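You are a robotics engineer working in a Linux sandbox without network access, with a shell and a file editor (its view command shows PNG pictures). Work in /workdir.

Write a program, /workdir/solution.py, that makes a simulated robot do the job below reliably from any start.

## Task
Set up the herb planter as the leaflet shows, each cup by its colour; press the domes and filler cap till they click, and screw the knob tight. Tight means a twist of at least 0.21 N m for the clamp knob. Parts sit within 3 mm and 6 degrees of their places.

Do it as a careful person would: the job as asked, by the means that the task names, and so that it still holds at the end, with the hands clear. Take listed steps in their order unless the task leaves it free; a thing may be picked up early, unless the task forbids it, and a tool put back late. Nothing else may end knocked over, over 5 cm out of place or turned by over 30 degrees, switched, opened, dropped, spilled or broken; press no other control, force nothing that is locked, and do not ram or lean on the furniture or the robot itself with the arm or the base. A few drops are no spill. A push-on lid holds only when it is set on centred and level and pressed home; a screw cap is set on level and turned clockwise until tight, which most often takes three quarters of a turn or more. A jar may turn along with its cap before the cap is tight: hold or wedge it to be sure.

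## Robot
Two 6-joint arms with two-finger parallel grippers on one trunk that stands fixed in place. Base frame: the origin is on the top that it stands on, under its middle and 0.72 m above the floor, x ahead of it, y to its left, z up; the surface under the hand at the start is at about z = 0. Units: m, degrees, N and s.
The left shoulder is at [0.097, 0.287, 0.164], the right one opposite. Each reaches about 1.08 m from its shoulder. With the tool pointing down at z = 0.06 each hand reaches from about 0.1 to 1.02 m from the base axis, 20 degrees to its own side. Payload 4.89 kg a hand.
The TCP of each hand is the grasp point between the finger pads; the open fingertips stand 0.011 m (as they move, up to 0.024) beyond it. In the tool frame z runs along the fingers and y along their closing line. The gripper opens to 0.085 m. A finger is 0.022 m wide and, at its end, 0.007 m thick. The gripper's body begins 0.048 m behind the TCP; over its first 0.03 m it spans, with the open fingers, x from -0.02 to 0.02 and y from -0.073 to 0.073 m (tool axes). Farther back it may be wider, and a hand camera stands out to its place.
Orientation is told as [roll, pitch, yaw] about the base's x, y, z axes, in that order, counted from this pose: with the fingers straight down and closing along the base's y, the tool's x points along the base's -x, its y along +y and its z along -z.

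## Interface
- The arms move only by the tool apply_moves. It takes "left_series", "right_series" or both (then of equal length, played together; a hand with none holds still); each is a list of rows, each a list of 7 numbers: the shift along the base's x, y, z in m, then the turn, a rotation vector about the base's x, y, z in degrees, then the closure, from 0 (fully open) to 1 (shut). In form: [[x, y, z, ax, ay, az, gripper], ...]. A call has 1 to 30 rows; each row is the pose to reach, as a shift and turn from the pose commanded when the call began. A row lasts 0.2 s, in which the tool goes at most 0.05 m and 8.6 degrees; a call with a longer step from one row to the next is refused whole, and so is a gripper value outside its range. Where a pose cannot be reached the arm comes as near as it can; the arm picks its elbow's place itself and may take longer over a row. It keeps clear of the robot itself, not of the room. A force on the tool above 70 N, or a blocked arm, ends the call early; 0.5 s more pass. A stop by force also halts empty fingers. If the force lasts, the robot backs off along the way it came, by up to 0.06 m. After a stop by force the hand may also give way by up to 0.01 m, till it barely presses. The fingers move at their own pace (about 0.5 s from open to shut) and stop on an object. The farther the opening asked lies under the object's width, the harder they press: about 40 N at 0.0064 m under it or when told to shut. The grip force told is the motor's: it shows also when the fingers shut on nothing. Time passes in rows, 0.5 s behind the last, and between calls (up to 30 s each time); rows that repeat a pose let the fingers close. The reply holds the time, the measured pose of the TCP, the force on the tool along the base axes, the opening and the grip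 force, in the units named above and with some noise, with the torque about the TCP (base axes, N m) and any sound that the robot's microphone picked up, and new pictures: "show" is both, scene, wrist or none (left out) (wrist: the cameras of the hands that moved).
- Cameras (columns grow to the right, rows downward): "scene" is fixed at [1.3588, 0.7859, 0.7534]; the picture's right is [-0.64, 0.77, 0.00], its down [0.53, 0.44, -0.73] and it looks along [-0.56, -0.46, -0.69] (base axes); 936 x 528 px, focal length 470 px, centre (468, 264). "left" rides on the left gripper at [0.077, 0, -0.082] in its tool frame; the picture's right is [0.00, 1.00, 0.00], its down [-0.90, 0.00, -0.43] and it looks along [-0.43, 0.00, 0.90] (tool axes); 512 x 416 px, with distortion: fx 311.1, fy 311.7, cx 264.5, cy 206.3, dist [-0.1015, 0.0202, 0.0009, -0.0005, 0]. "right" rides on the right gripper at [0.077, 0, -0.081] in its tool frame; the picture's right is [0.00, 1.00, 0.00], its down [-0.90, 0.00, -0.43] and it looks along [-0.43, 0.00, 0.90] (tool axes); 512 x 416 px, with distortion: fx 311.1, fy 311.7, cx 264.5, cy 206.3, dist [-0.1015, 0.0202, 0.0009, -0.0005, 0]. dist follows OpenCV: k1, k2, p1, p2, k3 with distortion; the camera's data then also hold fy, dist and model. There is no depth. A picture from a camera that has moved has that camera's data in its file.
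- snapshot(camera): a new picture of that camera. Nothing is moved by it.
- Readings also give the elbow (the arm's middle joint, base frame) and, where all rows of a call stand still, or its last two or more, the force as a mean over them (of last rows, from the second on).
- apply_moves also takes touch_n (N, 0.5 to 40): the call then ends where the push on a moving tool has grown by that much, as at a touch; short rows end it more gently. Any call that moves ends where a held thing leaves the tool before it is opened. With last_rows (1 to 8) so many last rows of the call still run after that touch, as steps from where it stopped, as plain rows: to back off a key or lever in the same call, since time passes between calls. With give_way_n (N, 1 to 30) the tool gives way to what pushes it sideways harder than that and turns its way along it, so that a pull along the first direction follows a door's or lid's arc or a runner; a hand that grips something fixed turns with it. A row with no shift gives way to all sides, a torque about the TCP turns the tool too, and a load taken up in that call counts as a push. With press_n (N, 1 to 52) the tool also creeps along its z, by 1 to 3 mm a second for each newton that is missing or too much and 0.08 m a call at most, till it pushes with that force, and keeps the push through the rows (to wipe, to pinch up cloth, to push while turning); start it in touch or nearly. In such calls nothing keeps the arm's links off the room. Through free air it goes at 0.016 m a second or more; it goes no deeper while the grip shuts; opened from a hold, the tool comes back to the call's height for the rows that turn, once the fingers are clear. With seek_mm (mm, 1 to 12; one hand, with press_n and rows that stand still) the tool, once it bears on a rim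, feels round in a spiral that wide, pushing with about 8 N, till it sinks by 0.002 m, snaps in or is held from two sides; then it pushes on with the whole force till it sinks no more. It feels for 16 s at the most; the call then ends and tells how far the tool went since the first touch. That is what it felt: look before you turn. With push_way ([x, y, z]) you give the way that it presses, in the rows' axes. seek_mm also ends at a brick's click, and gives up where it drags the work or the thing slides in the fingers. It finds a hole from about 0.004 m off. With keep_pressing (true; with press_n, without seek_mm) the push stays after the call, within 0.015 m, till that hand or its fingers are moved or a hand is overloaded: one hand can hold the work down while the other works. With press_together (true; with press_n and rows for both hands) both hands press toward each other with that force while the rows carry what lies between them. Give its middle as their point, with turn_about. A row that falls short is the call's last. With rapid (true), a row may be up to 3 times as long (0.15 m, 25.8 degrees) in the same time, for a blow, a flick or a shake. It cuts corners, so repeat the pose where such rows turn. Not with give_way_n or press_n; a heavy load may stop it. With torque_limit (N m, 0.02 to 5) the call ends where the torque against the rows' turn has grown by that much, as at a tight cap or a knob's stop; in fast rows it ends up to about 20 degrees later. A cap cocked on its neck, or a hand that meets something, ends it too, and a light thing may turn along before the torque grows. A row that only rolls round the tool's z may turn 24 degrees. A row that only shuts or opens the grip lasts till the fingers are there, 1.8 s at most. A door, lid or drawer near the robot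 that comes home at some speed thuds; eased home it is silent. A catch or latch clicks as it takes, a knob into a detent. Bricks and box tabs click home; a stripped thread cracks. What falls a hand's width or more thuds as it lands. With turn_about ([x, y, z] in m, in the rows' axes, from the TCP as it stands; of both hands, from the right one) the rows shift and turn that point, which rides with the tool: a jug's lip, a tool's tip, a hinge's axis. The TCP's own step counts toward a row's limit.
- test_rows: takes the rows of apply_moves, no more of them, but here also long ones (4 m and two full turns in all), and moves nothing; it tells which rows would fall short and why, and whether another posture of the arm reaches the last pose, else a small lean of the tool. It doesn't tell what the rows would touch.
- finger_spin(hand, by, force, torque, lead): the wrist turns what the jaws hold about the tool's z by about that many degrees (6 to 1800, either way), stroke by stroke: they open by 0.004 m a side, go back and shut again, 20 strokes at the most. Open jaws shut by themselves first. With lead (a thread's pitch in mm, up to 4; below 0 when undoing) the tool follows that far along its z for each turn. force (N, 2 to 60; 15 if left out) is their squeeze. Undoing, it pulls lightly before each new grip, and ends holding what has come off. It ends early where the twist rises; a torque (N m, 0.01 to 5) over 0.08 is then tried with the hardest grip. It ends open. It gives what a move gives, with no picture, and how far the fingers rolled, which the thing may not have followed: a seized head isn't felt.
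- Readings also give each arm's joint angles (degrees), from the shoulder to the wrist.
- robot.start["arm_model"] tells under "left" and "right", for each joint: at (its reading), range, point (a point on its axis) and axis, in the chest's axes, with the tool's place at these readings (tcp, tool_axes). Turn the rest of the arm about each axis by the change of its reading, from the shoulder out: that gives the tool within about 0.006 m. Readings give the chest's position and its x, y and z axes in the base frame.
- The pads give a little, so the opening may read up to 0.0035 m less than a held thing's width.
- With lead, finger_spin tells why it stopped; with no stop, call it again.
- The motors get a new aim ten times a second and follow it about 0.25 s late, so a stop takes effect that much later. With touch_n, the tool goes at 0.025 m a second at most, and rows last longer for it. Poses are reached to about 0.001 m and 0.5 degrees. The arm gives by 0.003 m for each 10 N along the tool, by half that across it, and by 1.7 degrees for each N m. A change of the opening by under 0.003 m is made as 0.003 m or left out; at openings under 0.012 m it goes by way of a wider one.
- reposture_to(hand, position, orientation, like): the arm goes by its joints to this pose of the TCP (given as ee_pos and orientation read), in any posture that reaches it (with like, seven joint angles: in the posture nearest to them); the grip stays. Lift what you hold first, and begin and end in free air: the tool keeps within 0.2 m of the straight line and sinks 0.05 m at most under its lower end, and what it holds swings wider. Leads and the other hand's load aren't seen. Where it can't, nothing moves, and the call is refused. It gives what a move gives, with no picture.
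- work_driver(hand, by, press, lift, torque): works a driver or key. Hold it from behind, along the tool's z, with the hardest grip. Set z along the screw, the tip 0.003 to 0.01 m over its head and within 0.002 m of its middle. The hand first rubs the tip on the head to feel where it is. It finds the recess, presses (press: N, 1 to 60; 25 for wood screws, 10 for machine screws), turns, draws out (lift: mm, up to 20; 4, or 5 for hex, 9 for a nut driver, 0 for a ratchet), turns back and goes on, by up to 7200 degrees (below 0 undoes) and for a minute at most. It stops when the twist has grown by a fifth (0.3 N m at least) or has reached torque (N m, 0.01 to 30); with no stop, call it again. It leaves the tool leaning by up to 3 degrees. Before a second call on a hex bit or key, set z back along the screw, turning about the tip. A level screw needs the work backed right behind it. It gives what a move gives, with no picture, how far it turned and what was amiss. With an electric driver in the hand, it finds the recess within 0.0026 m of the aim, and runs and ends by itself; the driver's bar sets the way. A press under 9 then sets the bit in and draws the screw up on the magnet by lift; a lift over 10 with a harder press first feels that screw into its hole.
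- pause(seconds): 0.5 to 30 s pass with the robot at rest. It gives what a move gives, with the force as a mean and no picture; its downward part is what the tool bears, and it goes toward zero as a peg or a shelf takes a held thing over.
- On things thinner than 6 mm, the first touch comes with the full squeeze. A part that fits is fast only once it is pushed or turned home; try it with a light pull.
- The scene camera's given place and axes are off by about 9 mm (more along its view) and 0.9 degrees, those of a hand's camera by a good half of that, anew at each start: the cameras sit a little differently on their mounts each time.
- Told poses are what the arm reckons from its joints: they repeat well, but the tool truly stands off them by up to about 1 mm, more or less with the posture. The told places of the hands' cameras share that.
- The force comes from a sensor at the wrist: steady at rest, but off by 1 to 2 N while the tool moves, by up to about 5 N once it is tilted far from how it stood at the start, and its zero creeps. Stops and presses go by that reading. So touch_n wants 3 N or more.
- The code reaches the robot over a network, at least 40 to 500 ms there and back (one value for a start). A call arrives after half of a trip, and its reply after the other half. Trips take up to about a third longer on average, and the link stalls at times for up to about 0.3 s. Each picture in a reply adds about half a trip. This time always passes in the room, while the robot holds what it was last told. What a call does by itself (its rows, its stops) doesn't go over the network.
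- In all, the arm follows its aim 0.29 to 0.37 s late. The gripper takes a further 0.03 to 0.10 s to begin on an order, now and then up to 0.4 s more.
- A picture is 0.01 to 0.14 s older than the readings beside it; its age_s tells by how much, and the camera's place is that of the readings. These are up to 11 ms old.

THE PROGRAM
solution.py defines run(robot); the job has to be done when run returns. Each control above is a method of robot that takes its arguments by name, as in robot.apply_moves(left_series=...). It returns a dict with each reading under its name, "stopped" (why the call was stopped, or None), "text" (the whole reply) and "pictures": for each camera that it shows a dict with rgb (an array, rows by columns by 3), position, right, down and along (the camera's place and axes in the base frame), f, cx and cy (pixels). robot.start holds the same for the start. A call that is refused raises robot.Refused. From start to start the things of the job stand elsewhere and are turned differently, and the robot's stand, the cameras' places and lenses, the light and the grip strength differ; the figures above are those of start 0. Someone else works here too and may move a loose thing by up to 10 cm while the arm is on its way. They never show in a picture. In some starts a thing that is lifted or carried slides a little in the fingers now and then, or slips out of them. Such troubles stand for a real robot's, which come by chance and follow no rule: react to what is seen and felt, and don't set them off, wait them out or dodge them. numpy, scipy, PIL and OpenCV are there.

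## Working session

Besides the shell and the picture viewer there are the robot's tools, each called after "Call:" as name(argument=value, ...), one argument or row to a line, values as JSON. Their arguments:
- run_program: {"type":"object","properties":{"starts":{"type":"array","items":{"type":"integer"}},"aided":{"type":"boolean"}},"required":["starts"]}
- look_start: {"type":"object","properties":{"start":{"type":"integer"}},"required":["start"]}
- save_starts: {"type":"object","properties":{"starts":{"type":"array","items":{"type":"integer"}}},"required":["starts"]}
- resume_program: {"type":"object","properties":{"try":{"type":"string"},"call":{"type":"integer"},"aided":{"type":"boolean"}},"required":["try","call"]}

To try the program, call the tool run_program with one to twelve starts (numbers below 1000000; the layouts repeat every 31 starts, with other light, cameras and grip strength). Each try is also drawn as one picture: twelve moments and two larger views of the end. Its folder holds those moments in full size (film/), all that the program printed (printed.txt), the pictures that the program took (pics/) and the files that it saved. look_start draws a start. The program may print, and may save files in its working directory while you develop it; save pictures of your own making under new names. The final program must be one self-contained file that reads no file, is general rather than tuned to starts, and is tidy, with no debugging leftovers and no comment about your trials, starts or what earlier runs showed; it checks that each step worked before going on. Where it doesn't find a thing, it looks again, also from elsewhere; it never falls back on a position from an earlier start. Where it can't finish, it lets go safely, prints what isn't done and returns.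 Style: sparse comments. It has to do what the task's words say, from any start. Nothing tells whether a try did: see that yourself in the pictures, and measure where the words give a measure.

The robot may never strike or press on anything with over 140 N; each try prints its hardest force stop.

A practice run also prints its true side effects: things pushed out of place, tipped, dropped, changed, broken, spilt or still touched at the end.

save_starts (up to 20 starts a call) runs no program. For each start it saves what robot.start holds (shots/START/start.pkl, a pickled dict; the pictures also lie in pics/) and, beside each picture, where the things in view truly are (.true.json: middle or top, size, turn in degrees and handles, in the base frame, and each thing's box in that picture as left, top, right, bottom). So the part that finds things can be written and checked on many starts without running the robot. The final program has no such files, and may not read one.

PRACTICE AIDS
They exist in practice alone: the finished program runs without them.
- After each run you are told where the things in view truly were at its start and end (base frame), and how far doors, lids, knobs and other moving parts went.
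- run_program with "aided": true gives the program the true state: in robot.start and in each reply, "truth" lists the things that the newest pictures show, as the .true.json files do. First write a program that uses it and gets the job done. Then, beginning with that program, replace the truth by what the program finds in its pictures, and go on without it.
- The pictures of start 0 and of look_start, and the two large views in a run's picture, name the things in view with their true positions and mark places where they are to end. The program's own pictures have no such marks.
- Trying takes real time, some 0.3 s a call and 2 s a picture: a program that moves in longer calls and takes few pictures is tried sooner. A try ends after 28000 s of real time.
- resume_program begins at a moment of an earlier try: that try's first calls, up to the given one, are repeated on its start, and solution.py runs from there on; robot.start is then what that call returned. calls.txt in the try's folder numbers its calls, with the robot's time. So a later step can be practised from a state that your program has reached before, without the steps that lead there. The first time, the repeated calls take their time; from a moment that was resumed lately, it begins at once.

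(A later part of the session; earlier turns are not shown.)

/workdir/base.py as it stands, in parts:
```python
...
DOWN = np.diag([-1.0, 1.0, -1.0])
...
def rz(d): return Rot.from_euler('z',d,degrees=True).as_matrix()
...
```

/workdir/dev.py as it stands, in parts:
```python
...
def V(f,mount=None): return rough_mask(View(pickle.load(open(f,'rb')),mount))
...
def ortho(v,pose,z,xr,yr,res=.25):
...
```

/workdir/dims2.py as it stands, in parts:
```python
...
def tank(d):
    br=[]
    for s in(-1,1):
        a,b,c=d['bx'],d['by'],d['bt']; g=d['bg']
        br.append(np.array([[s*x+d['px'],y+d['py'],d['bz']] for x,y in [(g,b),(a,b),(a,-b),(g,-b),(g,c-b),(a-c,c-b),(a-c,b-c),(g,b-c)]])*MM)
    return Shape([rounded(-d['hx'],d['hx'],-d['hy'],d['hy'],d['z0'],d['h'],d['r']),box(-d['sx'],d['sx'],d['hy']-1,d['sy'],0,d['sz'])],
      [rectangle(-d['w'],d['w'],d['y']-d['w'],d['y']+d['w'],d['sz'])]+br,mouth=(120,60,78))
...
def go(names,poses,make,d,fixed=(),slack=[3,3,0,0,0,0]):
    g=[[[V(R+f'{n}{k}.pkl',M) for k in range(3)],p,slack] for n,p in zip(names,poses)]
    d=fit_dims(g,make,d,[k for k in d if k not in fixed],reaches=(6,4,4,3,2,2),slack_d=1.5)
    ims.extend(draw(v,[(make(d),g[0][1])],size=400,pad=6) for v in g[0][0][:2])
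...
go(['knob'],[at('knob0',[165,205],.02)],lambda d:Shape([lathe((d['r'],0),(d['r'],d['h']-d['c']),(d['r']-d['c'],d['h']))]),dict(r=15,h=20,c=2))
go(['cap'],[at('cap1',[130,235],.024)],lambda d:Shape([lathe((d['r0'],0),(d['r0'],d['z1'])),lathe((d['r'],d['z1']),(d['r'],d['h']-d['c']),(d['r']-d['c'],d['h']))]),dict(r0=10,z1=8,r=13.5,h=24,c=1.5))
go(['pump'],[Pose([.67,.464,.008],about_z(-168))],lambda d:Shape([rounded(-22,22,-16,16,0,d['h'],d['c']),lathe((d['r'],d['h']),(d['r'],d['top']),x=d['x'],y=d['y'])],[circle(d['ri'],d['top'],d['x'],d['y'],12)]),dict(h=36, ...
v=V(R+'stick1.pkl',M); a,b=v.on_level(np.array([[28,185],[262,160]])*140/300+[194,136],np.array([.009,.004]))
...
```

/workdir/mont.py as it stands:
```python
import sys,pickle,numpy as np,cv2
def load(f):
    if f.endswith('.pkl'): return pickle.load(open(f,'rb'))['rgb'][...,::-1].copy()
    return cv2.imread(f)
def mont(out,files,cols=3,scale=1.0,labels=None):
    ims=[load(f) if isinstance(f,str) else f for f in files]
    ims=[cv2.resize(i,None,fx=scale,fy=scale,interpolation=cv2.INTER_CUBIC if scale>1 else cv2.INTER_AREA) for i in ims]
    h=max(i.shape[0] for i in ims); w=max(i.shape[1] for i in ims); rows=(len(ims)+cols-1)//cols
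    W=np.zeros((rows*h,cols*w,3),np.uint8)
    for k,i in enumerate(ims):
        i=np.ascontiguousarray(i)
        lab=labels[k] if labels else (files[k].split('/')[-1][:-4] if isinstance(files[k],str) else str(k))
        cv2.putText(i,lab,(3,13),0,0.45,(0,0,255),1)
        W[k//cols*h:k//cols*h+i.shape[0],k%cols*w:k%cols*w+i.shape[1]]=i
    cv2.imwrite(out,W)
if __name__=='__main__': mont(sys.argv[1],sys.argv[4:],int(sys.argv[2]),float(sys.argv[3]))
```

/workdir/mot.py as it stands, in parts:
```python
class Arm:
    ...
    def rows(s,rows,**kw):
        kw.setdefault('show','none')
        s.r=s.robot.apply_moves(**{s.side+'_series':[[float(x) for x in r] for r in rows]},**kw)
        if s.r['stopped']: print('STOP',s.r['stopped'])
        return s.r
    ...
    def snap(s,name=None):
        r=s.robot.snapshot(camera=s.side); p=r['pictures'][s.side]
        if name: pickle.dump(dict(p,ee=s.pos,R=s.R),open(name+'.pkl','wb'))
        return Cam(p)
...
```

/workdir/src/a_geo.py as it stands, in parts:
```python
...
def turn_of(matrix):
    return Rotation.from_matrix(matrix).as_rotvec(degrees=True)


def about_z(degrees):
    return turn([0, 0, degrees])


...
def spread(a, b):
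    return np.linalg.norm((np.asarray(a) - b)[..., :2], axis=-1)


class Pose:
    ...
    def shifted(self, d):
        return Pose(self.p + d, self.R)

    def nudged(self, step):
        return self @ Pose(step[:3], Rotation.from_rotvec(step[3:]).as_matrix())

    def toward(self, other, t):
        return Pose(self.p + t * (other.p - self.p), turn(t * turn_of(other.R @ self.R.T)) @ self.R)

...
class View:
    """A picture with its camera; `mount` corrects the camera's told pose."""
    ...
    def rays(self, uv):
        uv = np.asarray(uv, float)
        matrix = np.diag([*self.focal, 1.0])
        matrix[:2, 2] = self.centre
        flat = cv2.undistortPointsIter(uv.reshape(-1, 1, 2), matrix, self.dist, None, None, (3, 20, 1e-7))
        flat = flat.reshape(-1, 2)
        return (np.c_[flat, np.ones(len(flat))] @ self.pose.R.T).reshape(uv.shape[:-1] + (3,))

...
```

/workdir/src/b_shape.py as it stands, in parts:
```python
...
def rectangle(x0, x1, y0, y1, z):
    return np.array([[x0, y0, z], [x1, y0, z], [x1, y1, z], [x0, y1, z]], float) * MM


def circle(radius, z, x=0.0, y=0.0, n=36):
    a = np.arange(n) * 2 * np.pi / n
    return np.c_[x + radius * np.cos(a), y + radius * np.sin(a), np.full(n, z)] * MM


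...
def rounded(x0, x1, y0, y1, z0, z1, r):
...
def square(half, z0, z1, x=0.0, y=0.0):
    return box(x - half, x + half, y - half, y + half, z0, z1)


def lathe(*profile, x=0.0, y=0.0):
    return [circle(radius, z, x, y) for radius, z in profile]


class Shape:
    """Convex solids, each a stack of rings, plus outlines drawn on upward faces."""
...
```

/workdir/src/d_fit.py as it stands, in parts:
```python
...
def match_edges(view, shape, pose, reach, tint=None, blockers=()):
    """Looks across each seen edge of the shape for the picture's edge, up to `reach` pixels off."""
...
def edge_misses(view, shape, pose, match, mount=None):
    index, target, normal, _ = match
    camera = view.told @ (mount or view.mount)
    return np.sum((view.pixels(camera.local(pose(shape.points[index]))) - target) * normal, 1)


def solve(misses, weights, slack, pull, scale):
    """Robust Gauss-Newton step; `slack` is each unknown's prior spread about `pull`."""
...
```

View /workdir/v/a.png

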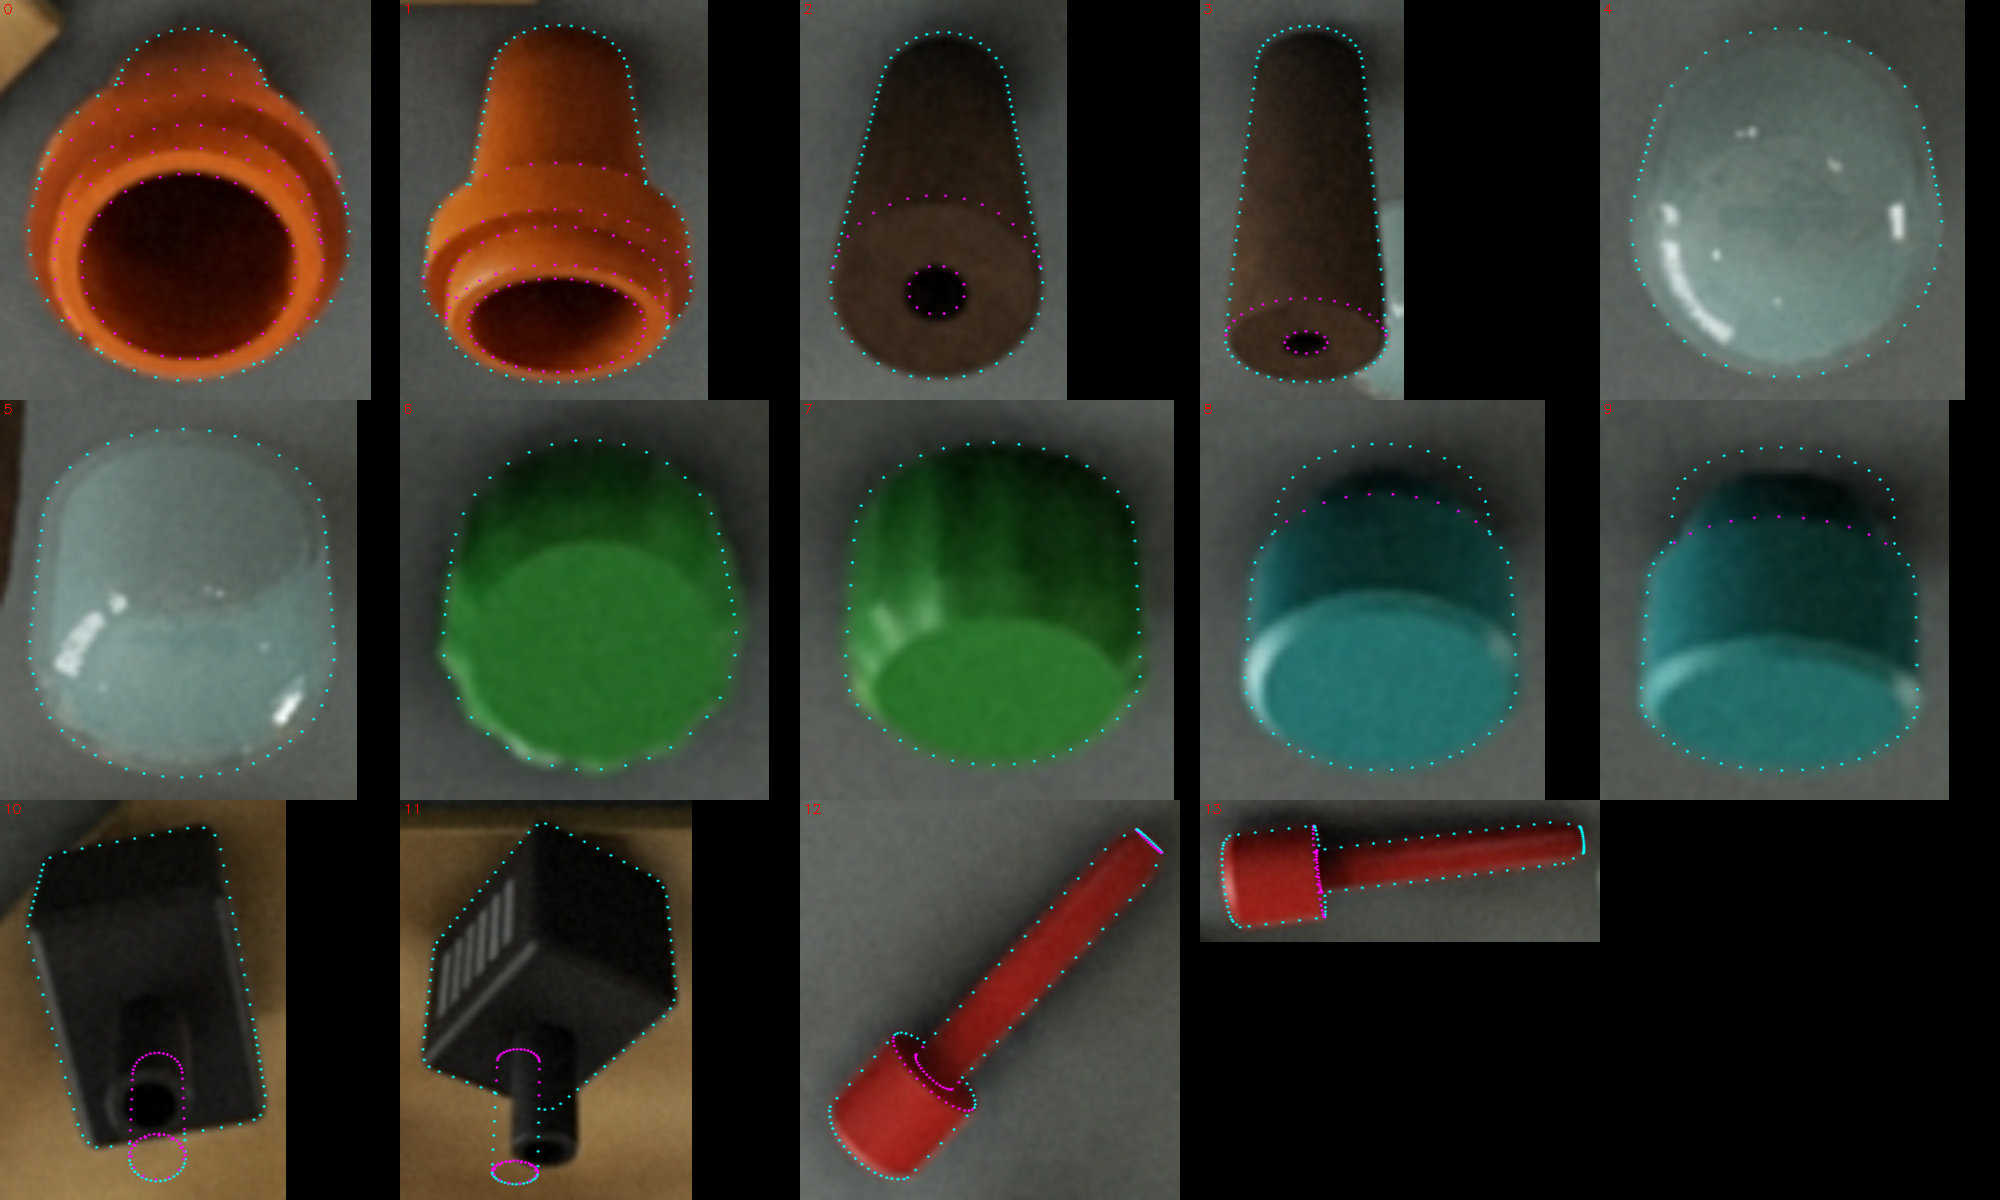

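```bash
cd /workdir; sed -i "s/r=5,top=58,x=-8/r=6,top=58,x=0/; s/lathe((d\['r0'\],0),(d\['r0'\],d\['z1'\])),lathe((d\['r'\],d\['z1'\]),(d\['r'\],d\['h'\]-d/lathe((d['r0'],0),(d['r1'],d['z1'])),lathe((d['r'],d['z1']),(d['r'],d['h']-d/; s/dict(r0=10,z1=8/dict(r0=8,r1=9.5,z1=9/" dims2.py; python dims2.py | grep -A1 "'top'\|'z1': [89]"
cat base.py mot.py > solution.py; cat >> solution.py <<'E'
def run(robot):
    L=Arm(robot,'left'); Rr=Arm(robot,'right')
    Rr.go(Rr.pos+[0,0,.08]); Rr.go([.3,-.35,.4])
    def err(tag,p,R): print(tag,((L.pos-p)*1000).round(1),Rot.from_matrix(L.R@R.T).as_rotvec(degrees=True).round(2),L.r['left_force'],L.r['time_s'])
    rng=np.random.default_rng(0)
    for p,yaw in [([.7,.3,.25],0),([.6,.4,.2],40),([.8,.5,.2],-30),([.55,.3,.2],100)]:
        R=rz(yaw)@DOWN; p=np.array(p)
        L.go(p,R); err('move',p,R)
        L.r=robot.pause(seconds=.5); err(' pause',p,R)
        L.r=robot.pause(seconds=2); err(' pause',p,R)
        L.go(p,R); err(' corr',p,R)
        L.go(p,R); err(' corr',p,R)
        p=p-[0,0,.06]
        L.go(p,R,step=.015,hold=1); err(' down',p,R)
        p=p+[.0005,0,0]
        L.go(p,R); err(' tiny',p,R)
        L.go(p+[0,0,.1])
    L.go([.6,.3,.3]);L.go([.25,.1,.3],rz(-40)@DOWN); L.go([.225,.08,.1])
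    print(L.r['text'])
    for g in [0,.15,.3,.45,.6,.75,.9,1,.9,.6,.3,0]:
        L.rows([[0,0,0,0,0,0,g]]); print(g,L.r['left_gripper_width'],L.r['left_gripper_force'],L.r['time_s']); L.snap('g%03d'%(g*100))
    L.go([.25,.1,.3])
E
```

```text
{'r0': 7.88, 'r1': 9.59, 'z1': 9.59, 'r': 13.78, 'h': 24.27, 'c': 1.25} med 0.22 found 0.98
    [0.9833 0.6137 0.    ] -0.0 0.0
{'h': 33.99, 'c': 3.45, 'r': 5.71, 'top': 58.21, 'x': 0.01, 'y': -0.21, 'ri': 3.77} med 0.35 found 0.98
    [0.6698 0.465  0.008 ] -168.33 0.0
```

Call:
run_program(
  starts=[26],
)

```text
start 26: the program ran to its end; ended at 88 s after 62 calls; force stops 0; side effects: none; picture: runs/006_start26/film.png
truly, at the start (base frame, m): planter tank middle [0.494, 0.333, 0.04], turned 40.0 degrees; water pump middle [0.67, 0.464, 0.037], turned -168.0 degrees; planter deck middle [0.204, 0.096, 0.023], turned -131.0 degrees; purple pod cup middle [0.817, 0.524, 0.036], turned 45.0 degrees; seed pellet middle [0.644, 0.143, 0.031], turned 96.0 degrees; yellow pod cup middle [0.72, 0.387, 0.036], turned 37.0 degrees; seed pellet middle [0.824, 0.423, 0.039], turned 45.0 degrees; orange pod cup middle [0.825, 0.696, 0.028], turned 138.0 degrees; seed pellet middle [0.871, 0.47, 0.039], turned 45.0 degrees; blue pod cup middle [0.77, 0.477, 0.036], turned 45.0 degrees; seed pellet middle [0.806, 0.253, 0.031], turned 12.0 degrees; level stick middle [0.738, 0.263, 0.007], turned 47.0 degrees; lamp post middle [0.415, 0.098, 0.108], turned 52.0 degrees; grow lamp middle [0.384, -0.015, 0.017], turned 52.0 degrees; clear dome middle [0.668, 0.206, 0.018], turned 34.0 degrees; clear dome middle [0.559, 0.525, 0.018], turned -103.0 degrees
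truly, at the end (base frame, m): planter tank middle [0.494, 0.333, 0.04], turned 40.0 degrees; water pump middle [0.67, 0.464, 0.037], turned -168.0 degrees; planter deck middle [0.204, 0.096, 0.023], turned -131.0 degrees; purple pod cup middle [0.817, 0.524, 0.036], turned 45.0 degrees; seed pellet middle [0.644, 0.143, 0.031], turned 96.0 degrees; yellow pod cup middle [0.72, 0.387, 0.036], turned 37.0 degrees; seed pellet middle [0.824, 0.423, 0.039], turned 45.0 degrees; orange pod cup middle [0.825, 0.696, 0.028], turned 138.0 degrees; seed pellet middle [0.871, 0.47, 0.039], turned 45.0 degrees; blue pod cup middle [0.77, 0.477, 0.036], turned 45.0 degrees; seed pellet middle [0.806, 0.253, 0.031], turned 12.0 degrees; level stick middle [0.738, 0.263, 0.007], turned 47.0 degrees; lamp post middle [0.415, 0.098, 0.108], turned 52.0 degrees; grow lamp middle [0.384, -0.015, 0.017], turned 52.0 degrees; clear dome middle [0.668, 0.206, 0.018], turned 34.0 degrees; clear dome middle [0.559, 0.525, 0.018], turned -103.0 degrees
r [-0.4 -0.3 -0.6] [ 0.4  0.1 -0. ] [0.1, -0.1, 0.1] 14.4
 down [-0.5  0.2  0.8] [-0.1  0.   0. ] [0.2, 0.0, 0.2] 16.2
 tiny [ 0.2  0.6 -0.3] [-0.1  0.   0. ] [0.2, -0.3, 0.4] 17.3
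move [-0.1  0.2 -0.2] [-0.22 -0.05  0.1 ] [0.0, 0.1, 0.4] 20.6
 pause [0.1 0.1 0. ] [ 0.06 -0.08  0.1 ] [0.4, -0.5, 0.3] 21.9
 pause [0.1 0.1 0. ] [ 0.06 -0.08  0.1 ] [0.3, -0.5, 0.4] 24.6
 corr [0.1 0.1 0. ] [ 0.06 -0.08  0.1 ] [0.6, -0.7, 0.1] 25.6
 corr [0.1 0.1 0. ] [ 0.06 -0.08  0.1 ] [0.3, -0.5, 0.1] 26.7
 down [-0.2  0.1 -0.5] [ 0.08  0.06 -0.5 ] [0.3, 0.0, 0.6] 28.8
 tiny [ 0.1  0.2 -0.4] [ 0.08  0.06 -0.  ] [0.0, 0.0, 0.3] 29.9
move [ 0.3  1.3 -0.4] [0.13 0.62 0.3 ] [-0.1, 0.2, -0.2] 34.0
 pause [ 0.1  1.  -0.2] [0.16 0.48 0.5 ] [-0.3, 0.0, -0.4] 35.2
 pause [ 0.1  1.  -0.2] [0.16 0.48 0.5 ] [-0.5, 0.0, 0.1] 38.0
 corr [ 0.6 -0.1  0.7] [-0.1  -0.17 -0.1 ] [-0.1, 0.1, 0.0] 39.0
 corr [-0.4 -0.4 -0.2] [-0.1  -0.17 -0.  ] [-0.1, -0.2, 0.4] 40.1
 down [ 0.2 -0.5 -0.6] [-0.19 -0.12 -0.  ] [-0.1, -0.5, -0.1] 42.0
 tiny [0.1 1.  0.5] [0.21 0.57 0.  ] [-0.5, -0.5, -0.3] 43.0
move [ 0.2  0.  -0.2] [0.3  0.05 0.  ] [-0.2, 0.2, -0.1] 48.6
 pause [ 0.3 -0.1 -0.2] [0.28 0.15 0.  ] [0.2, -0.1, -0.2] 49.8
 pause [ 0.2 -0.1 -0.2] [0.28 0.15 0.  ] [0.0, 0.0, -0.1] 52.5
 corr [ 0.2  0.  -0.2] [-0.21  0.06 -0.  ] [0.0, 0.3, -0.2] 53.6
 corr [ 0.2  0.  -0.2] [-0.21  0.06 -0.  ] [0.0, 0.3, 0.1] 54.6
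 down [-0.2 -0.4  0.2] [ 0.45 -0.23 -0.  ] [0.2, 0.1, 0.1] 56.5
 tiny [0.1 0.1 0.5] [-0.23  0.16 -0.  ] [0.2, 0.0, 0.0] 57.6
time_s: 66.5
left_ee_pos: [0.2257, 0.0799, 0.1]
left_orientation: [0.0, 0.1, -40.2]
left_force: [0.2, 0.1, 0.1]
left_moment: [-0.01, 0.02, 0.0]
left_gripper_width: 0.0853
left_gripper_force: 0.0
left_joint angles: [43.3, -7.2, 0.0, 135.5, 128.3, 90.0, 3.1]
left_elbow: [0.0161, 0.4511, 0.5859]
right_ee_pos: [0.3, -0.35, 0.4]
right_orientation: [0.0, 0.0, 0.0]
right_force: [0.6, 1.0, -0.1]
right_moment: [-0.14, 0.09, -0.01]
right_gripper_width: 0.0853
right_gripper_force: 0.0
right_joint angles: [-16.1, -37.0, 0.0, 106.3, 69.3, 90.0, -16.0]
right_elbow: [-0.1839, -0.342, 0.5041]
left joints allow a turn about the tool's z of: [170.0, -170.0]
chest position: [0.0001, 0.0001, 0.1641]
chest axes: [[1.0, 0.0, 0.0], [0.0, 1.0, 0.0], [0.0, 0.0, 1.0]]
0 0.0853 0.1 67.5
0.15 0.0724 0.0 69.2
0.3 0.0592 0.0 70.8
0.45 0.0473 0.0 72.4
0.6 0.0343 0.1 74.0
0.75 0.0211 0.1 75.6
0.9 0.0088 0.1 77.2
1 0.0 32.3 78.8
0.9 0.0082 0.1 80.4
0.6 0.034 0.1 82.0
0.3 0.0598 0.0 83.6
0 0.0847 0.1 85.2
```

```bash
cd /workdir; python - <<'E'
from dev import *
x=np.load('005_start26_cal.npy'); M=Pose().nudged(x); R='runs/006_start26/'
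ims=[];raw=[]
for g in (0,30,45,60,75,100):
    d=pickle.load(open(R+'g%03d.pkl'%g,'rb')); v=View(d,M)
    T=Pose(d['ee'],d['R'])@Pose(R=np.array([Y,Z,X]).T)
    ims.append(ortho(v,T,11,(-75,75),(-50,35),.25)); raw.append(cv2.resize(v.rgb[216:,:,::-1].astype(np.uint8),(600,234)))
mont('v/a.png',ims+raw,3,1)
E
```

```text
(no output)
```

View /workdir/v/a.png

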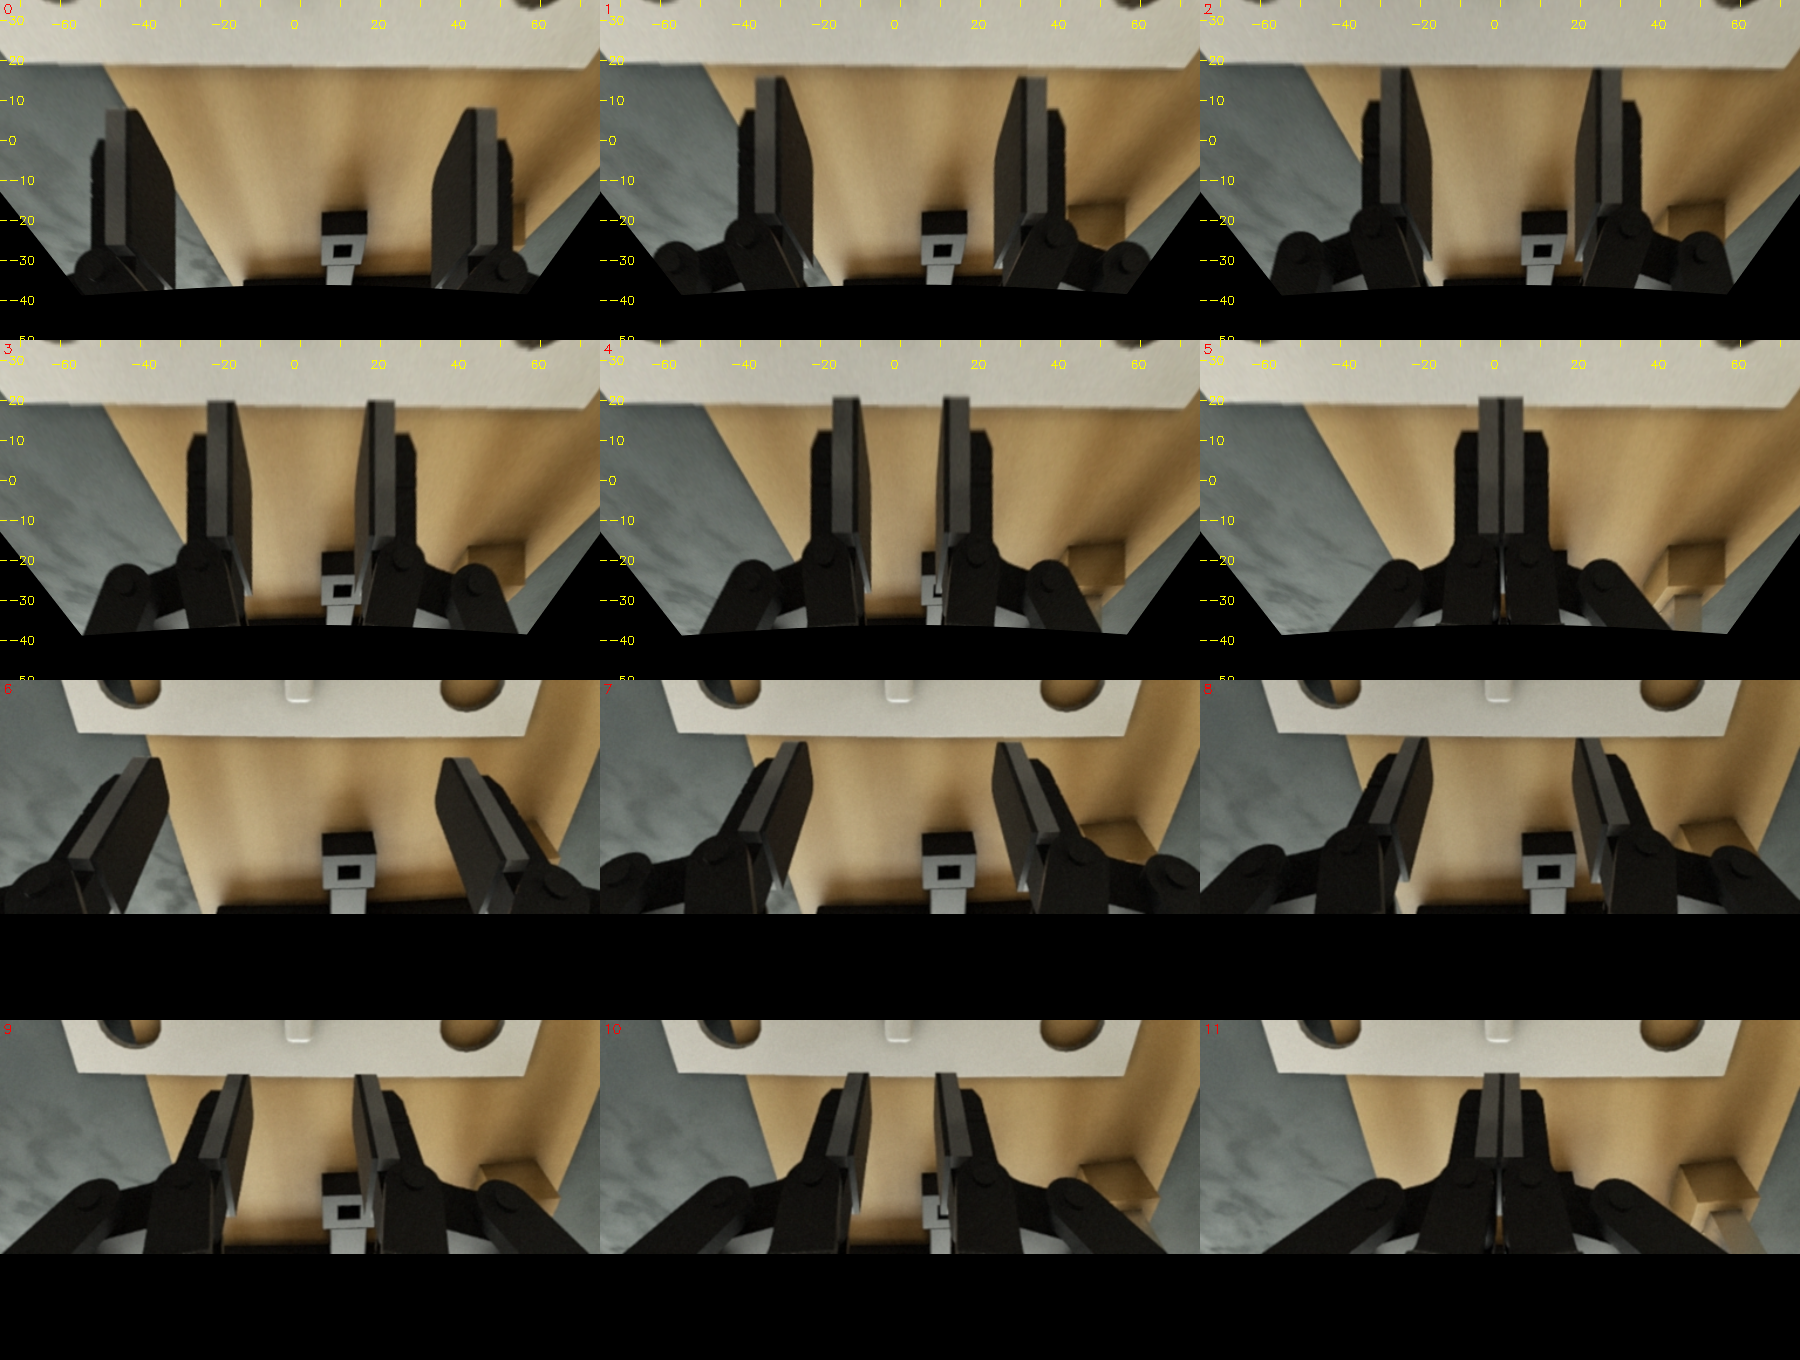

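```bash
cd /workdir
cat > src/c_parts.py <<'E'


# ---------------------------------------------------------------- the kit (mm; origin under each part)

PUMP_SEAT = (-28, 18, 4)
SOCKET = (0, 87, 4)
DECK_SEAT, DECK_THICK = 74, 4
STICK_HOLE, FILLER_HOLE = (-34, -44), (34, -38)
CUP_HOLES = {"blue": (-88, 32), "orange": (88, 32), "yellow": (88, -32), "purple": (-88, -32)}


def bracket(side):
    outline = [(11.7, 20.1), (26.1, 20.1), (26.1, -20.1), (11.7, -20.1),
               (11.7, -16.4), (22.4, -16.4), (22.4, 16.4), (11.7, 16.4)]
    return np.array([[PUMP_SEAT[0] + side * x, PUMP_SEAT[1] + y, 14.5] for x, y in outline]) * MM


TANK = Shape([rounded(-130, 130, -70, 70, 0.3, 82, 4.4), box(-17, 17, 69, 104, 0, 60)],
             [rectangle(-10, 10, 77, 97, 60), bracket(-1), bracket(1)], mouth=(120, 60, 78))
DECK = Shape([box(-125.4, 125.4, -65.6, 65.6, 1.5, 4), box(-6, 6, -25, 25, 4, 29.5)],
             [circle(16.2, 4, *at) for at in CUP_HOLES.values()]
             + [circle(3.6, 4, *STICK_HOLE, n=12), circle(9.7, 4, *FILLER_HOLE, n=24)])
LAMP = Shape([box(-99, 99, -109.5, -63, 0.6, 18), box(-12, 12, -63, -17, 0.6, 17.6), square(17, 0.6, 17.6)],
             [rectangle(-7, 7, -7, 7, 17.6)])
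POST = Shape([square(10, 0, 170), square(7, 170, 185), lathe((3.4, 185), (3.4, 200))])
PUMP = Shape([rounded(-22, 22, -16, 16, 0, 34, 3.2), lathe((5.7, 34), (5.7, 58))], [circle(3.8, 58, n=12)], 2)
CUP = Shape([lathe((13, 0), (16.5, 40.3)), lathe((22, 40.3), (22, 49.5)), lathe((17.8, 49.5), (17.8, 56.4))],
            [circle(14.1, 56.4)])
PELLET = Shape([lathe((10.2, 0), (12.8, 61.8))], [circle(3.5, 61.8, n=12)], 2)
DOME = Shape([lathe((21.4, 0), (21.4, 24.5), (20, 29.9), (16, 33.8), (10.6, 35.3))])
STICK = Shape([lathe((2.6, 0), (4, 4), (4, 49.7)), lathe((8.7, 49.7), (8.7, 65.7), (7.7, 66.7))], step=2)
CAP = Shape([lathe((7.9, 0), (9.6, 9.6)), lathe((13.8, 9.6), (13.8, 23), (12.5, 24.2))], step=2)
KNOB = Shape([lathe((14.4, 0), (14.4, 17.7), (12.1, 20))], step=2)


def at(x, y, z):
    return Pose(np.array([x, y, z]) * MM)
E
cat > src/e_arm.py <<'E'


# ---------------------------------------------------------------- arm and gripper

FULL_OPENING = 0.0853
CAMERA = Pose([0.0772, -0.0008, -0.0818], np.array([[0, 1, 0], [-0.9027, 0, -0.4302], [-0.4302, 0, 0.9027]]).T)


def fingertip(width):
    """How far the fingertips stand beyond the TCP."""
    return np.interp(width, [0.02, 0.034, 0.047, 0.06, 0.072, 0.085], [21.5, 20.6, 19, 16.5, 13.3, 8.7]) * MM


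def fingers(width):
    half, tip, solids = width / 2 / MM, fingertip(width) / MM, []
    for x, inner, outer, back, front in ((11, 0, 7, 38, 0), (9, 0, 13, 45, 8), (20, -3, 36, 70, 36)):
        for low, high in ((half + inner, half + outer), (-half - outer, -half - inner)):
            solids.append(box(-x, x, low, high, tip - back, tip - front))
    return Shape(solids, step=100)


def beads(a, b, radius, count):
    return [(*p, radius) for p in np.linspace(a, b, count)]


def gripper_balls(width):
    half, tip, balls = width / 2 / MM, fingertip(width) / MM, []
    for s in (-1, 1):
        for x in (-7.5, 0, 7.5):
            balls += beads((x, s * (half + 3.5), tip - 3.5), (x, s * (half + 3.5), tip - 31), 3.8, 5)
        balls += beads((0, s * (half + 5), tip - 15), (0, s * (half + 5), tip - 35), 7.5, 3)
        for x in (-9, 9):
            balls += beads((x, s * (half + 8), tip - 46), (x, s * (half + 23), tip - 50), 11, 2)
            balls += beads((x, s * (half / 2 + 38), tip - 70), (x, s * 45, -88), 14, 2)
    balls += beads((0, 0, -86), (0, 0, -150), 39, 3) + [(77, 0, -93, 30), (50, 0, -108, 24)]
    return np.array(balls) * MM


class Kinematics:
    """Closed-form model of one arm; the right arm is the left one mirrored."""

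    def __init__(self, start, side):
        model = start["arm_model"][side]
        points = np.array(model["point"] + [model["tcp"]])[[0, 1, 3, 4, 5, 6, 7]]
        self.sign = 1 if side == "left" else -1
        self.base = points[0] + start["chest position"] if "chest position" in start else points[0] + 0.164 * Z
        self.limits = np.array(model["range"])[[0, 1, 3, 4, 5, 6]] + [[2, -2]]
        self.shoulder, self.upper, self.fore, self.wrist, self.side, self.palm = 0.138, 0.425, 0.392, 0.1, 0.134, 0.242

    def plane(self, swing):
        zero = np.zeros_like(swing)
        return (np.stack([np.cos(swing), np.sin(swing), zero], -1),
                np.stack([-np.sin(swing), np.cos(swing), zero], -1) * self.sign)

    def forward(self, joints):
        """Tool places and axes, and balls that cover the links, for rows of joint angles."""
        q = np.radians(np.atleast_2d(joints))
        ahead, left = self.plane(-self.sign * q[:, 0])

        def leaning(angle):
            return np.sin(angle)[:, None] * ahead + np.cos(angle)[:, None] * Z

        pitch = q[:, 1] + q[:, 2] - q[:, 3] + np.pi / 2
        elbow = self.base + self.upper * leaning(q[:, 1])
        wrist = elbow + self.fore * leaning(q[:, 1] + q[:, 2])
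        link, second = leaning(pitch), wrist - self.side * left
        z = np.sin(q[:, 4:5]) * leaning(pitch + np.pi / 2) - np.cos(q[:, 4:5]) * left
        spin = self.sign * q[:, 5:6]
        x = -np.cos(spin) * link + np.sin(spin) * np.cross(z, link)
        third = second + self.wrist * link
        parts = [(self.base - self.shoulder * left, elbow - self.shoulder * left, 0.055, 11),
                 (elbow - 0.15 * left, elbow - 0.02 * left, 0.062, 4), (elbow, wrist, 0.045, 11),
                 (wrist + 0.015 * left, second, 0.044, 4), (second - 0.015 * link, third, 0.044, 3),
                 (third - 0.02 * z, third + 0.08 * z, 0.044, 3)]
        centres = np.concatenate([np.linspace(a, b, n, axis=1) for a, b, _, n in parts], 1)
        radii = np.concatenate([np.full(n, r) for _, _, r, n in parts])
        return third + self.palm * z, np.stack([x, np.cross(z, x), z], -1), centres, radii

    def inverse(self, p, R):
        """Joint angles for rows of tool places and axes; NaN where they are out of reach."""
        p, R = np.reshape(p, (-1, 3)), np.reshape(R, (-1, 3, 3))
        z = R[:, :, 2]
        third = p - self.palm * z - self.base
        with np.errstate(invalid="ignore"):
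            swing = np.arctan2(third[:, 1], third[:, 0]) + self.sign * np.arcsin(self.side / spread(third, 0))
            ahead, left = self.plane(swing)
            link = np.cross(z, left) * self.sign
            link /= np.linalg.norm(link, axis=1, keepdims=True)
            wrist = third - self.wrist * link
            out, up = np.sum(wrist * ahead, 1), wrist[:, 2]
            bend = np.arccos((out ** 2 + up ** 2 - self.upper ** 2 - self.fore ** 2) / (2 * self.upper * self.fore))
            lift = np.arctan2(out, up) - np.arctan2(self.fore * np.sin(bend), self.upper + self.fore * np.cos(bend))
            pitch = np.arctan2(np.sum(link * ahead, 1), link[:, 2])
            spin = np.arctan2(np.sum(R[:, :, 0] * np.cross(z, link), 1), -np.sum(R[:, :, 0] * link, 1))
            q = np.degrees(np.stack([-self.sign * swing, lift, bend, lift + bend - pitch + np.pi / 2,
                                     np.arccos(-np.sum(z * left, 1)), self.sign * spin], 1))
        q[:, 3] = (q[:, 3] + 76) % 360 - 76
        good = ((q >= self.limits[:, 0]) & (q <= self.limits[:, 1])).all(1) & (np.abs(q[:, 4] - 90) < 70)
        q[~good] = np.nan
        return q


class Hand:
    def __init__(self, robot, side):
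        self.robot, self.side, self.reading, self.closure = robot, side, robot.start, 0.0
        self.arm = Kinematics(robot.start, side)

    def read(self, name):
        return np.array(self.reading[f"{self.side}_{name}"], float)

    @property
    def pose(self):
        return Pose(self.read("ee_pos"),
                    Rotation.from_euler("xyz", self.read("orientation"), degrees=True).as_matrix() @ DOWN)

    @property
    def joints(self):
        return self.read("joint angles")[[0, 1, 3, 4, 5, 6]]

    @property
    def width(self):
        return float(self.read("gripper_width"))

    def call(self, control, **options):
        self.reading = getattr(self.robot, control)(**options)
        return self.reading

    def follow(self, poses, **options):
        """Plays a list of closely spaced poses; returns why it was stopped, if it was."""
        origin, poses = self.pose, list(poses)
        while poses:
            rows = []
            while poses and len(rows) < 30:
                last = poses.pop(0)
                rows.append([*map(float, last.p - origin.p), *map(float, turn_of(last.R @ origin.R.T)), self.closure])
                if np.linalg.norm(rows[-1][3:6]) > 165:
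                    break
            if self.call("apply_moves", **{f"{self.side}_series": rows}, show="none", **options)["stopped"]:
                return self.reading["stopped"]
            origin = last
        return None

    def line(self, goal, step=0.04, rest=0, **options):
        return self.follow(between(self.pose, goal, step) + [goal] * rest, **options)

    def shift(self, d, step=0.02, **options):
        return self.line(self.pose.shifted(d), step, **options)

    def settle(self, goal, point=(0, 0, 0), within=0.45 * MM, tries=4):
        """Corrects the pose till a point that rides with the tool is where it should be."""
        for _ in range(tries):
            here = self.pose
            if spread(here(point), goal(point)) < within and np.linalg.norm(turn_of(here.R @ goal.R.T)) < 0.6:
                break
            self.line(goal, rest=1)

    def open_to(self, width):
        self.closure = float(np.clip(1 - width / FULL_OPENING, 0, 1))
        self.follow([self.pose])


def between(a, b, step=0.04):
    count = max(np.linalg.norm(b.p - a.p) / step, np.linalg.norm(turn_of(b.R @ a.R.T)) / 8, 1)
    return [a.toward(b, t) for t in np.linspace(0, 1, int(np.ceil(count)) + 1)[1:]]
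E
cat >> src/d_fit.py <<'E'


def calibrate(views, shape, pose, mount, tint=None):
    """Finds the camera's true seat on the hand together with a level shape's place."""
    slack = np.r_[[6 * MM] * 3, np.radians([0.6] * 3), 0.02, 0.02, 0.5 * MM, 1e-6, 1e-6, 0.1]
    x = np.zeros(12)
    for reach in (12, 9, 6, 4, 3, 2, 2, 2):
        for view in views:
            view.mount = mount.nudged(x[:6])
        matches = [(v, match_edges(v, shape, pose.nudged(x[6:]), reach, tint)) for v in views]
        matches = [(v, m) for v, m in matches if m]

        def misses(d):
            seat, place = mount.nudged((x + d)[:6]), pose.nudged((x + d)[6:])
            return np.concatenate([edge_misses(v, shape, place, m, seat) for v, m in matches])

        x = x + solve(misses, np.concatenate([m[3] for _, m in matches]), slack, -x, 0.45 * reach)
    for view in views:
        view.mount = mount.nudged(x[:6])
    return mount.nudged(x[:6]), pose.nudged(x[6:]), np.mean(np.abs(misses(np.zeros(12))) < 1)
E
python - <<'E'
from dev import *
d=pickle.load(open('shots/0/start.pkl','rb'))
for side in('left','right'):
    K=Kinematics(d,side)
    for s in range(0,31,8):
        e=pickle.load(open(f'shots/{s}/start.pkl','rb')); q=np.array(e['arm_model'][side]['at'])[[0,1,3,4,5,6]]
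        p,R,c,r=K.forward(q); Rm=np.array(e['arm_model'][side]['tool_axes']).T
        print(side,(p[0]-e[side+'_ee_pos'])*1000,turn_of(R[0]@Rm.T),K.inverse(p,R)[0]-q)
K=Kinematics(d,'left')
for q,pos,rpy in [([-6.3,30.2,73.4,70.6,114.8,147.3],[0.6196,0.4495,0.2006],[-0.2,-40.4,146.2]),([-22.1,6.2,107.7,88.5,122.6,131.5],[0.4385,0.5695,0.2003],[-0.1,-40.5,146.1])]:
    R=Rotation.from_euler('xyz',rpy,degrees=True).as_matrix()@DOWN
    print(K.forward(q)[0]-pos,turn_of(K.forward(q)[1][0]@R.T),K.inverse(pos,R))
x=np.load('005_start26_cal.npy'); print('sift',x[:3]*1000,np.degrees(x[3:]))
R='runs/005_start26/'
import time
for ks in [range(9),(0,2,5,6),(0,3,6),(1,3,7),(4,5,6,8)]:
    t=time.time()
    vs=[V(R+f'tank{k}.pkl') for k in ks]
    m,p,s=calibrate(vs,TANK,Pose([.503,.323,0],about_z(41)),Pose()); print(ks,m.p*1000,turn_of(m.R),p.p,round(p.yaw,2),round(s,2),round(time.time()-t,2))
E
```

```text
left [-0.4544  0.2528 -0.1846] [0.001  0.0126 0.0054] [ 0. -0.  0.  0.  0.  0.]
left [-0.3484  0.2841 -0.1066] [-0.0049  0.005  -0.0016] [ 0. -0.  0.  0.  0. -0.]
left [-0.2203  0.1839 -0.1418] [0.     0.0064 0.0027] [-0.  0.  0.  0.  0. -0.]
left [-0.2321  0.3103 -0.0409] [0.0019 0.0059 0.0017] [ 0. -0.  0.  0.  0. -0.]
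right [-0.0843  0.1479 -0.0672] [-0.0008 -0.0064  0.0042] [ 0. -0.  0. -0.  0.  0.]
right [ 0.0725  0.3357 -0.0918] [-0.0032 -0.0022 -0.0029] [-0. -0.  0.  0.  0.  0.]
right [-0.3029  0.1868  0.2752] [-0.0014  0.0003  0.0085] [ 0. -0.  0.  0.  0. -0.]
right [-0.3246  0.2734 -0.0155] [-0.0057  0.0028  0.0084] [-0. -0.  0. -0.  0. -0.]
[[-0.0005 -0.0003 -0.0003]] [-0.0309  0.043   0.0394] [[ -6.3027  30.226   73.3246  70.6065 114.8447 147.2767]]
[[0.     0.0005 0.0002]] [-0.0344 -0.0419 -0.0019] [[-22.0258   6.2284 107.709   88.4543 122.6104 131.6059]]
sift [ 3.5409 -3.8729  6.5701] [ 0.2824  0.0199 -0.0814]
range(0, 9) [-0.7875 -0.028  -4.9558] [0.3758 0.334  0.2842] [0.506  0.3197 0.0001] 39.81 0.58 0.23
(0, 2, 5, 6) [ 4.4084 -0.1953  4.7756] [ 0.8367 -0.0988 -0.1547] [0.505  0.3198 0.0001] 40.19 0.85 0.11
(0, 3, 6) [ 3.4216 -0.5153  4.9464] [ 0.8077  0.0347 -0.4342] [ 0.5048  0.3199 -0.    ] 40.53 0.89 0.08
(1, 3, 7) [ 2.3792 -1.6797 -3.0097] [ 0.093  -0.2066  0.0924] [ 0.5047  0.3192 -0.0001] 39.92 0.64 0.08
(4, 5, 6, 8) [-1.8716 -4.5028 -0.7863] [0.1247 0.4612 0.2872] [0.5035 0.3177 0.0001] 39.92 0.63 0.1
```

```bash
cd /workdir; cat > t1.py <<'E'
from dev import *
from scipy.optimize import least_squares
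x0=np.load('005_start26_cal.npy'); R='runs/005_start26/'
for ks in [range(9),(0,2,5,6),(0,3,6),(1,3,7),(4,5,6,8)]:
    vs=[V(R+f'tank{k}.pkl') for k in ks]
    m,p,s=calibrate(vs,TANK,Pose([.505,.32,0],about_z(40.1)),Pose().nudged(x0)); print(ks,m.p*1000,turn_of(m.R),p.p,round(p.yaw,2),round(s,2))
files=sorted(glob.glob(R+'*.pkl')); vs=[V(f) for f in files]
sift=cv2.SIFT_create(contrastThreshold=.02,enable_precise_upscale=True); F=[]
for v in vs:
    k,d=sift.detectAndCompute(cv2.cvtColor(v.rgb.astype(np.uint8),cv2.COLOR_RGB2GRAY),cv2.erode(v.clear.astype(np.uint8),np.ones((15,15))))
    F.append((np.array([p.pt for p in k]),d))
I=[];J=[];A=[];B=[]; bf=cv2.BFMatcher()
for i in range(len(vs)):
    for j in range(i):
        if np.linalg.norm(vs[i].told.p-vs[j].told.p)<.03: continue
        for m,n in bf.knnMatch(F[i][1],F[j][1],k=2):
            if m.distance<.7*n.distance: I.append(i);J.append(j);A.append(F[i][0][m.queryIdx]);B.append(F[j][0][m.trainIdx])
I,J,A,B=map(np.array,(I,J,A,B)); Rs=np.array([v.told.R for v in vs]); ps=np.array([v.told.p for v in vs])
v=V(files[0]); v.told=Pose(); f0,c0,d0=v.focal.copy(),v.centre.copy(),v.dist.copy()
def res(x,k=slice(None),lens=True):
    if lens: v.focal=f0*(1+x[6]); v.centre=c0+x[7:9]*311; v.dist=d0+[x[9],0,0,0,0]
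    dR=Rotation.from_rotvec(x[3:6]).as_matrix(); p=ps+Rs@x[:3]; R=Rs@dR
    a=np.einsum('nij,nj->ni',R[I[k]],v.rays(A[k])); b=np.einsum('nij,nj->ni',R[J[k]],v.rays(B[k])); t=p[I[k]]-p[J[k]]
    na=np.cross(t,a); nb=np.cross(t,b)
    return 311*np.einsum('ni,ni->n',na,b)/np.sqrt((na**2).sum(1)+(nb**2).sum(1))
x=np.r_[x0,0,0,0,0]; k=np.abs(res(x))<2
for lens in (False,True):
    r=least_squares(res,x,args=(k,lens),loss='cauchy',f_scale=.5,x_scale=.01); y=r.x
    print(k.sum(),np.median(np.abs(r.fun)),y[:3]*1000,np.degrees(y[3:6]),y[6:]*[1,311,311,1])
E
python t1.py
```

```text
range(0, 9) [ 2.2782 -3.5069  6.7212] [ 0.3417  0.2488 -0.3054] [0.5053 0.3196 0.0005] 40.41 0.92
(0, 2, 5, 6) [ 3.8755 -4.9788  7.9696] [ 0.1126 -0.0197 -0.129 ] [0.5054 0.3195 0.    ] 40.16 0.94
(0, 3, 6) [ 3.3318 -4.1668  6.6908] [ 0.2427  0.0534 -0.3323] [0.5051 0.3197 0.0001] 40.44 0.85
(1, 3, 7) [ 2.1261 -3.074   6.8816] [ 0.4677  0.2888 -0.2211] [0.505  0.3196 0.0002] 40.34 0.88
(4, 5, 6, 8) [ 2.9047 -4.0104  7.1061] [ 0.292   0.1176 -0.1257] [0.5052 0.3196 0.    ] 40.2 0.92
4005 0.3211560016838027 [ 3.5751 -3.9343  6.4499] [ 0.2649  0.0116 -0.0938] [0. 0. 0. 0.]
4005 0.307435204089759 [ 3.3958 -4.4571  7.133 ] [ 0.5337 -0.0911 -0.0706] [-0.0028 -0.8051 -2.0315  0.0012]
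```

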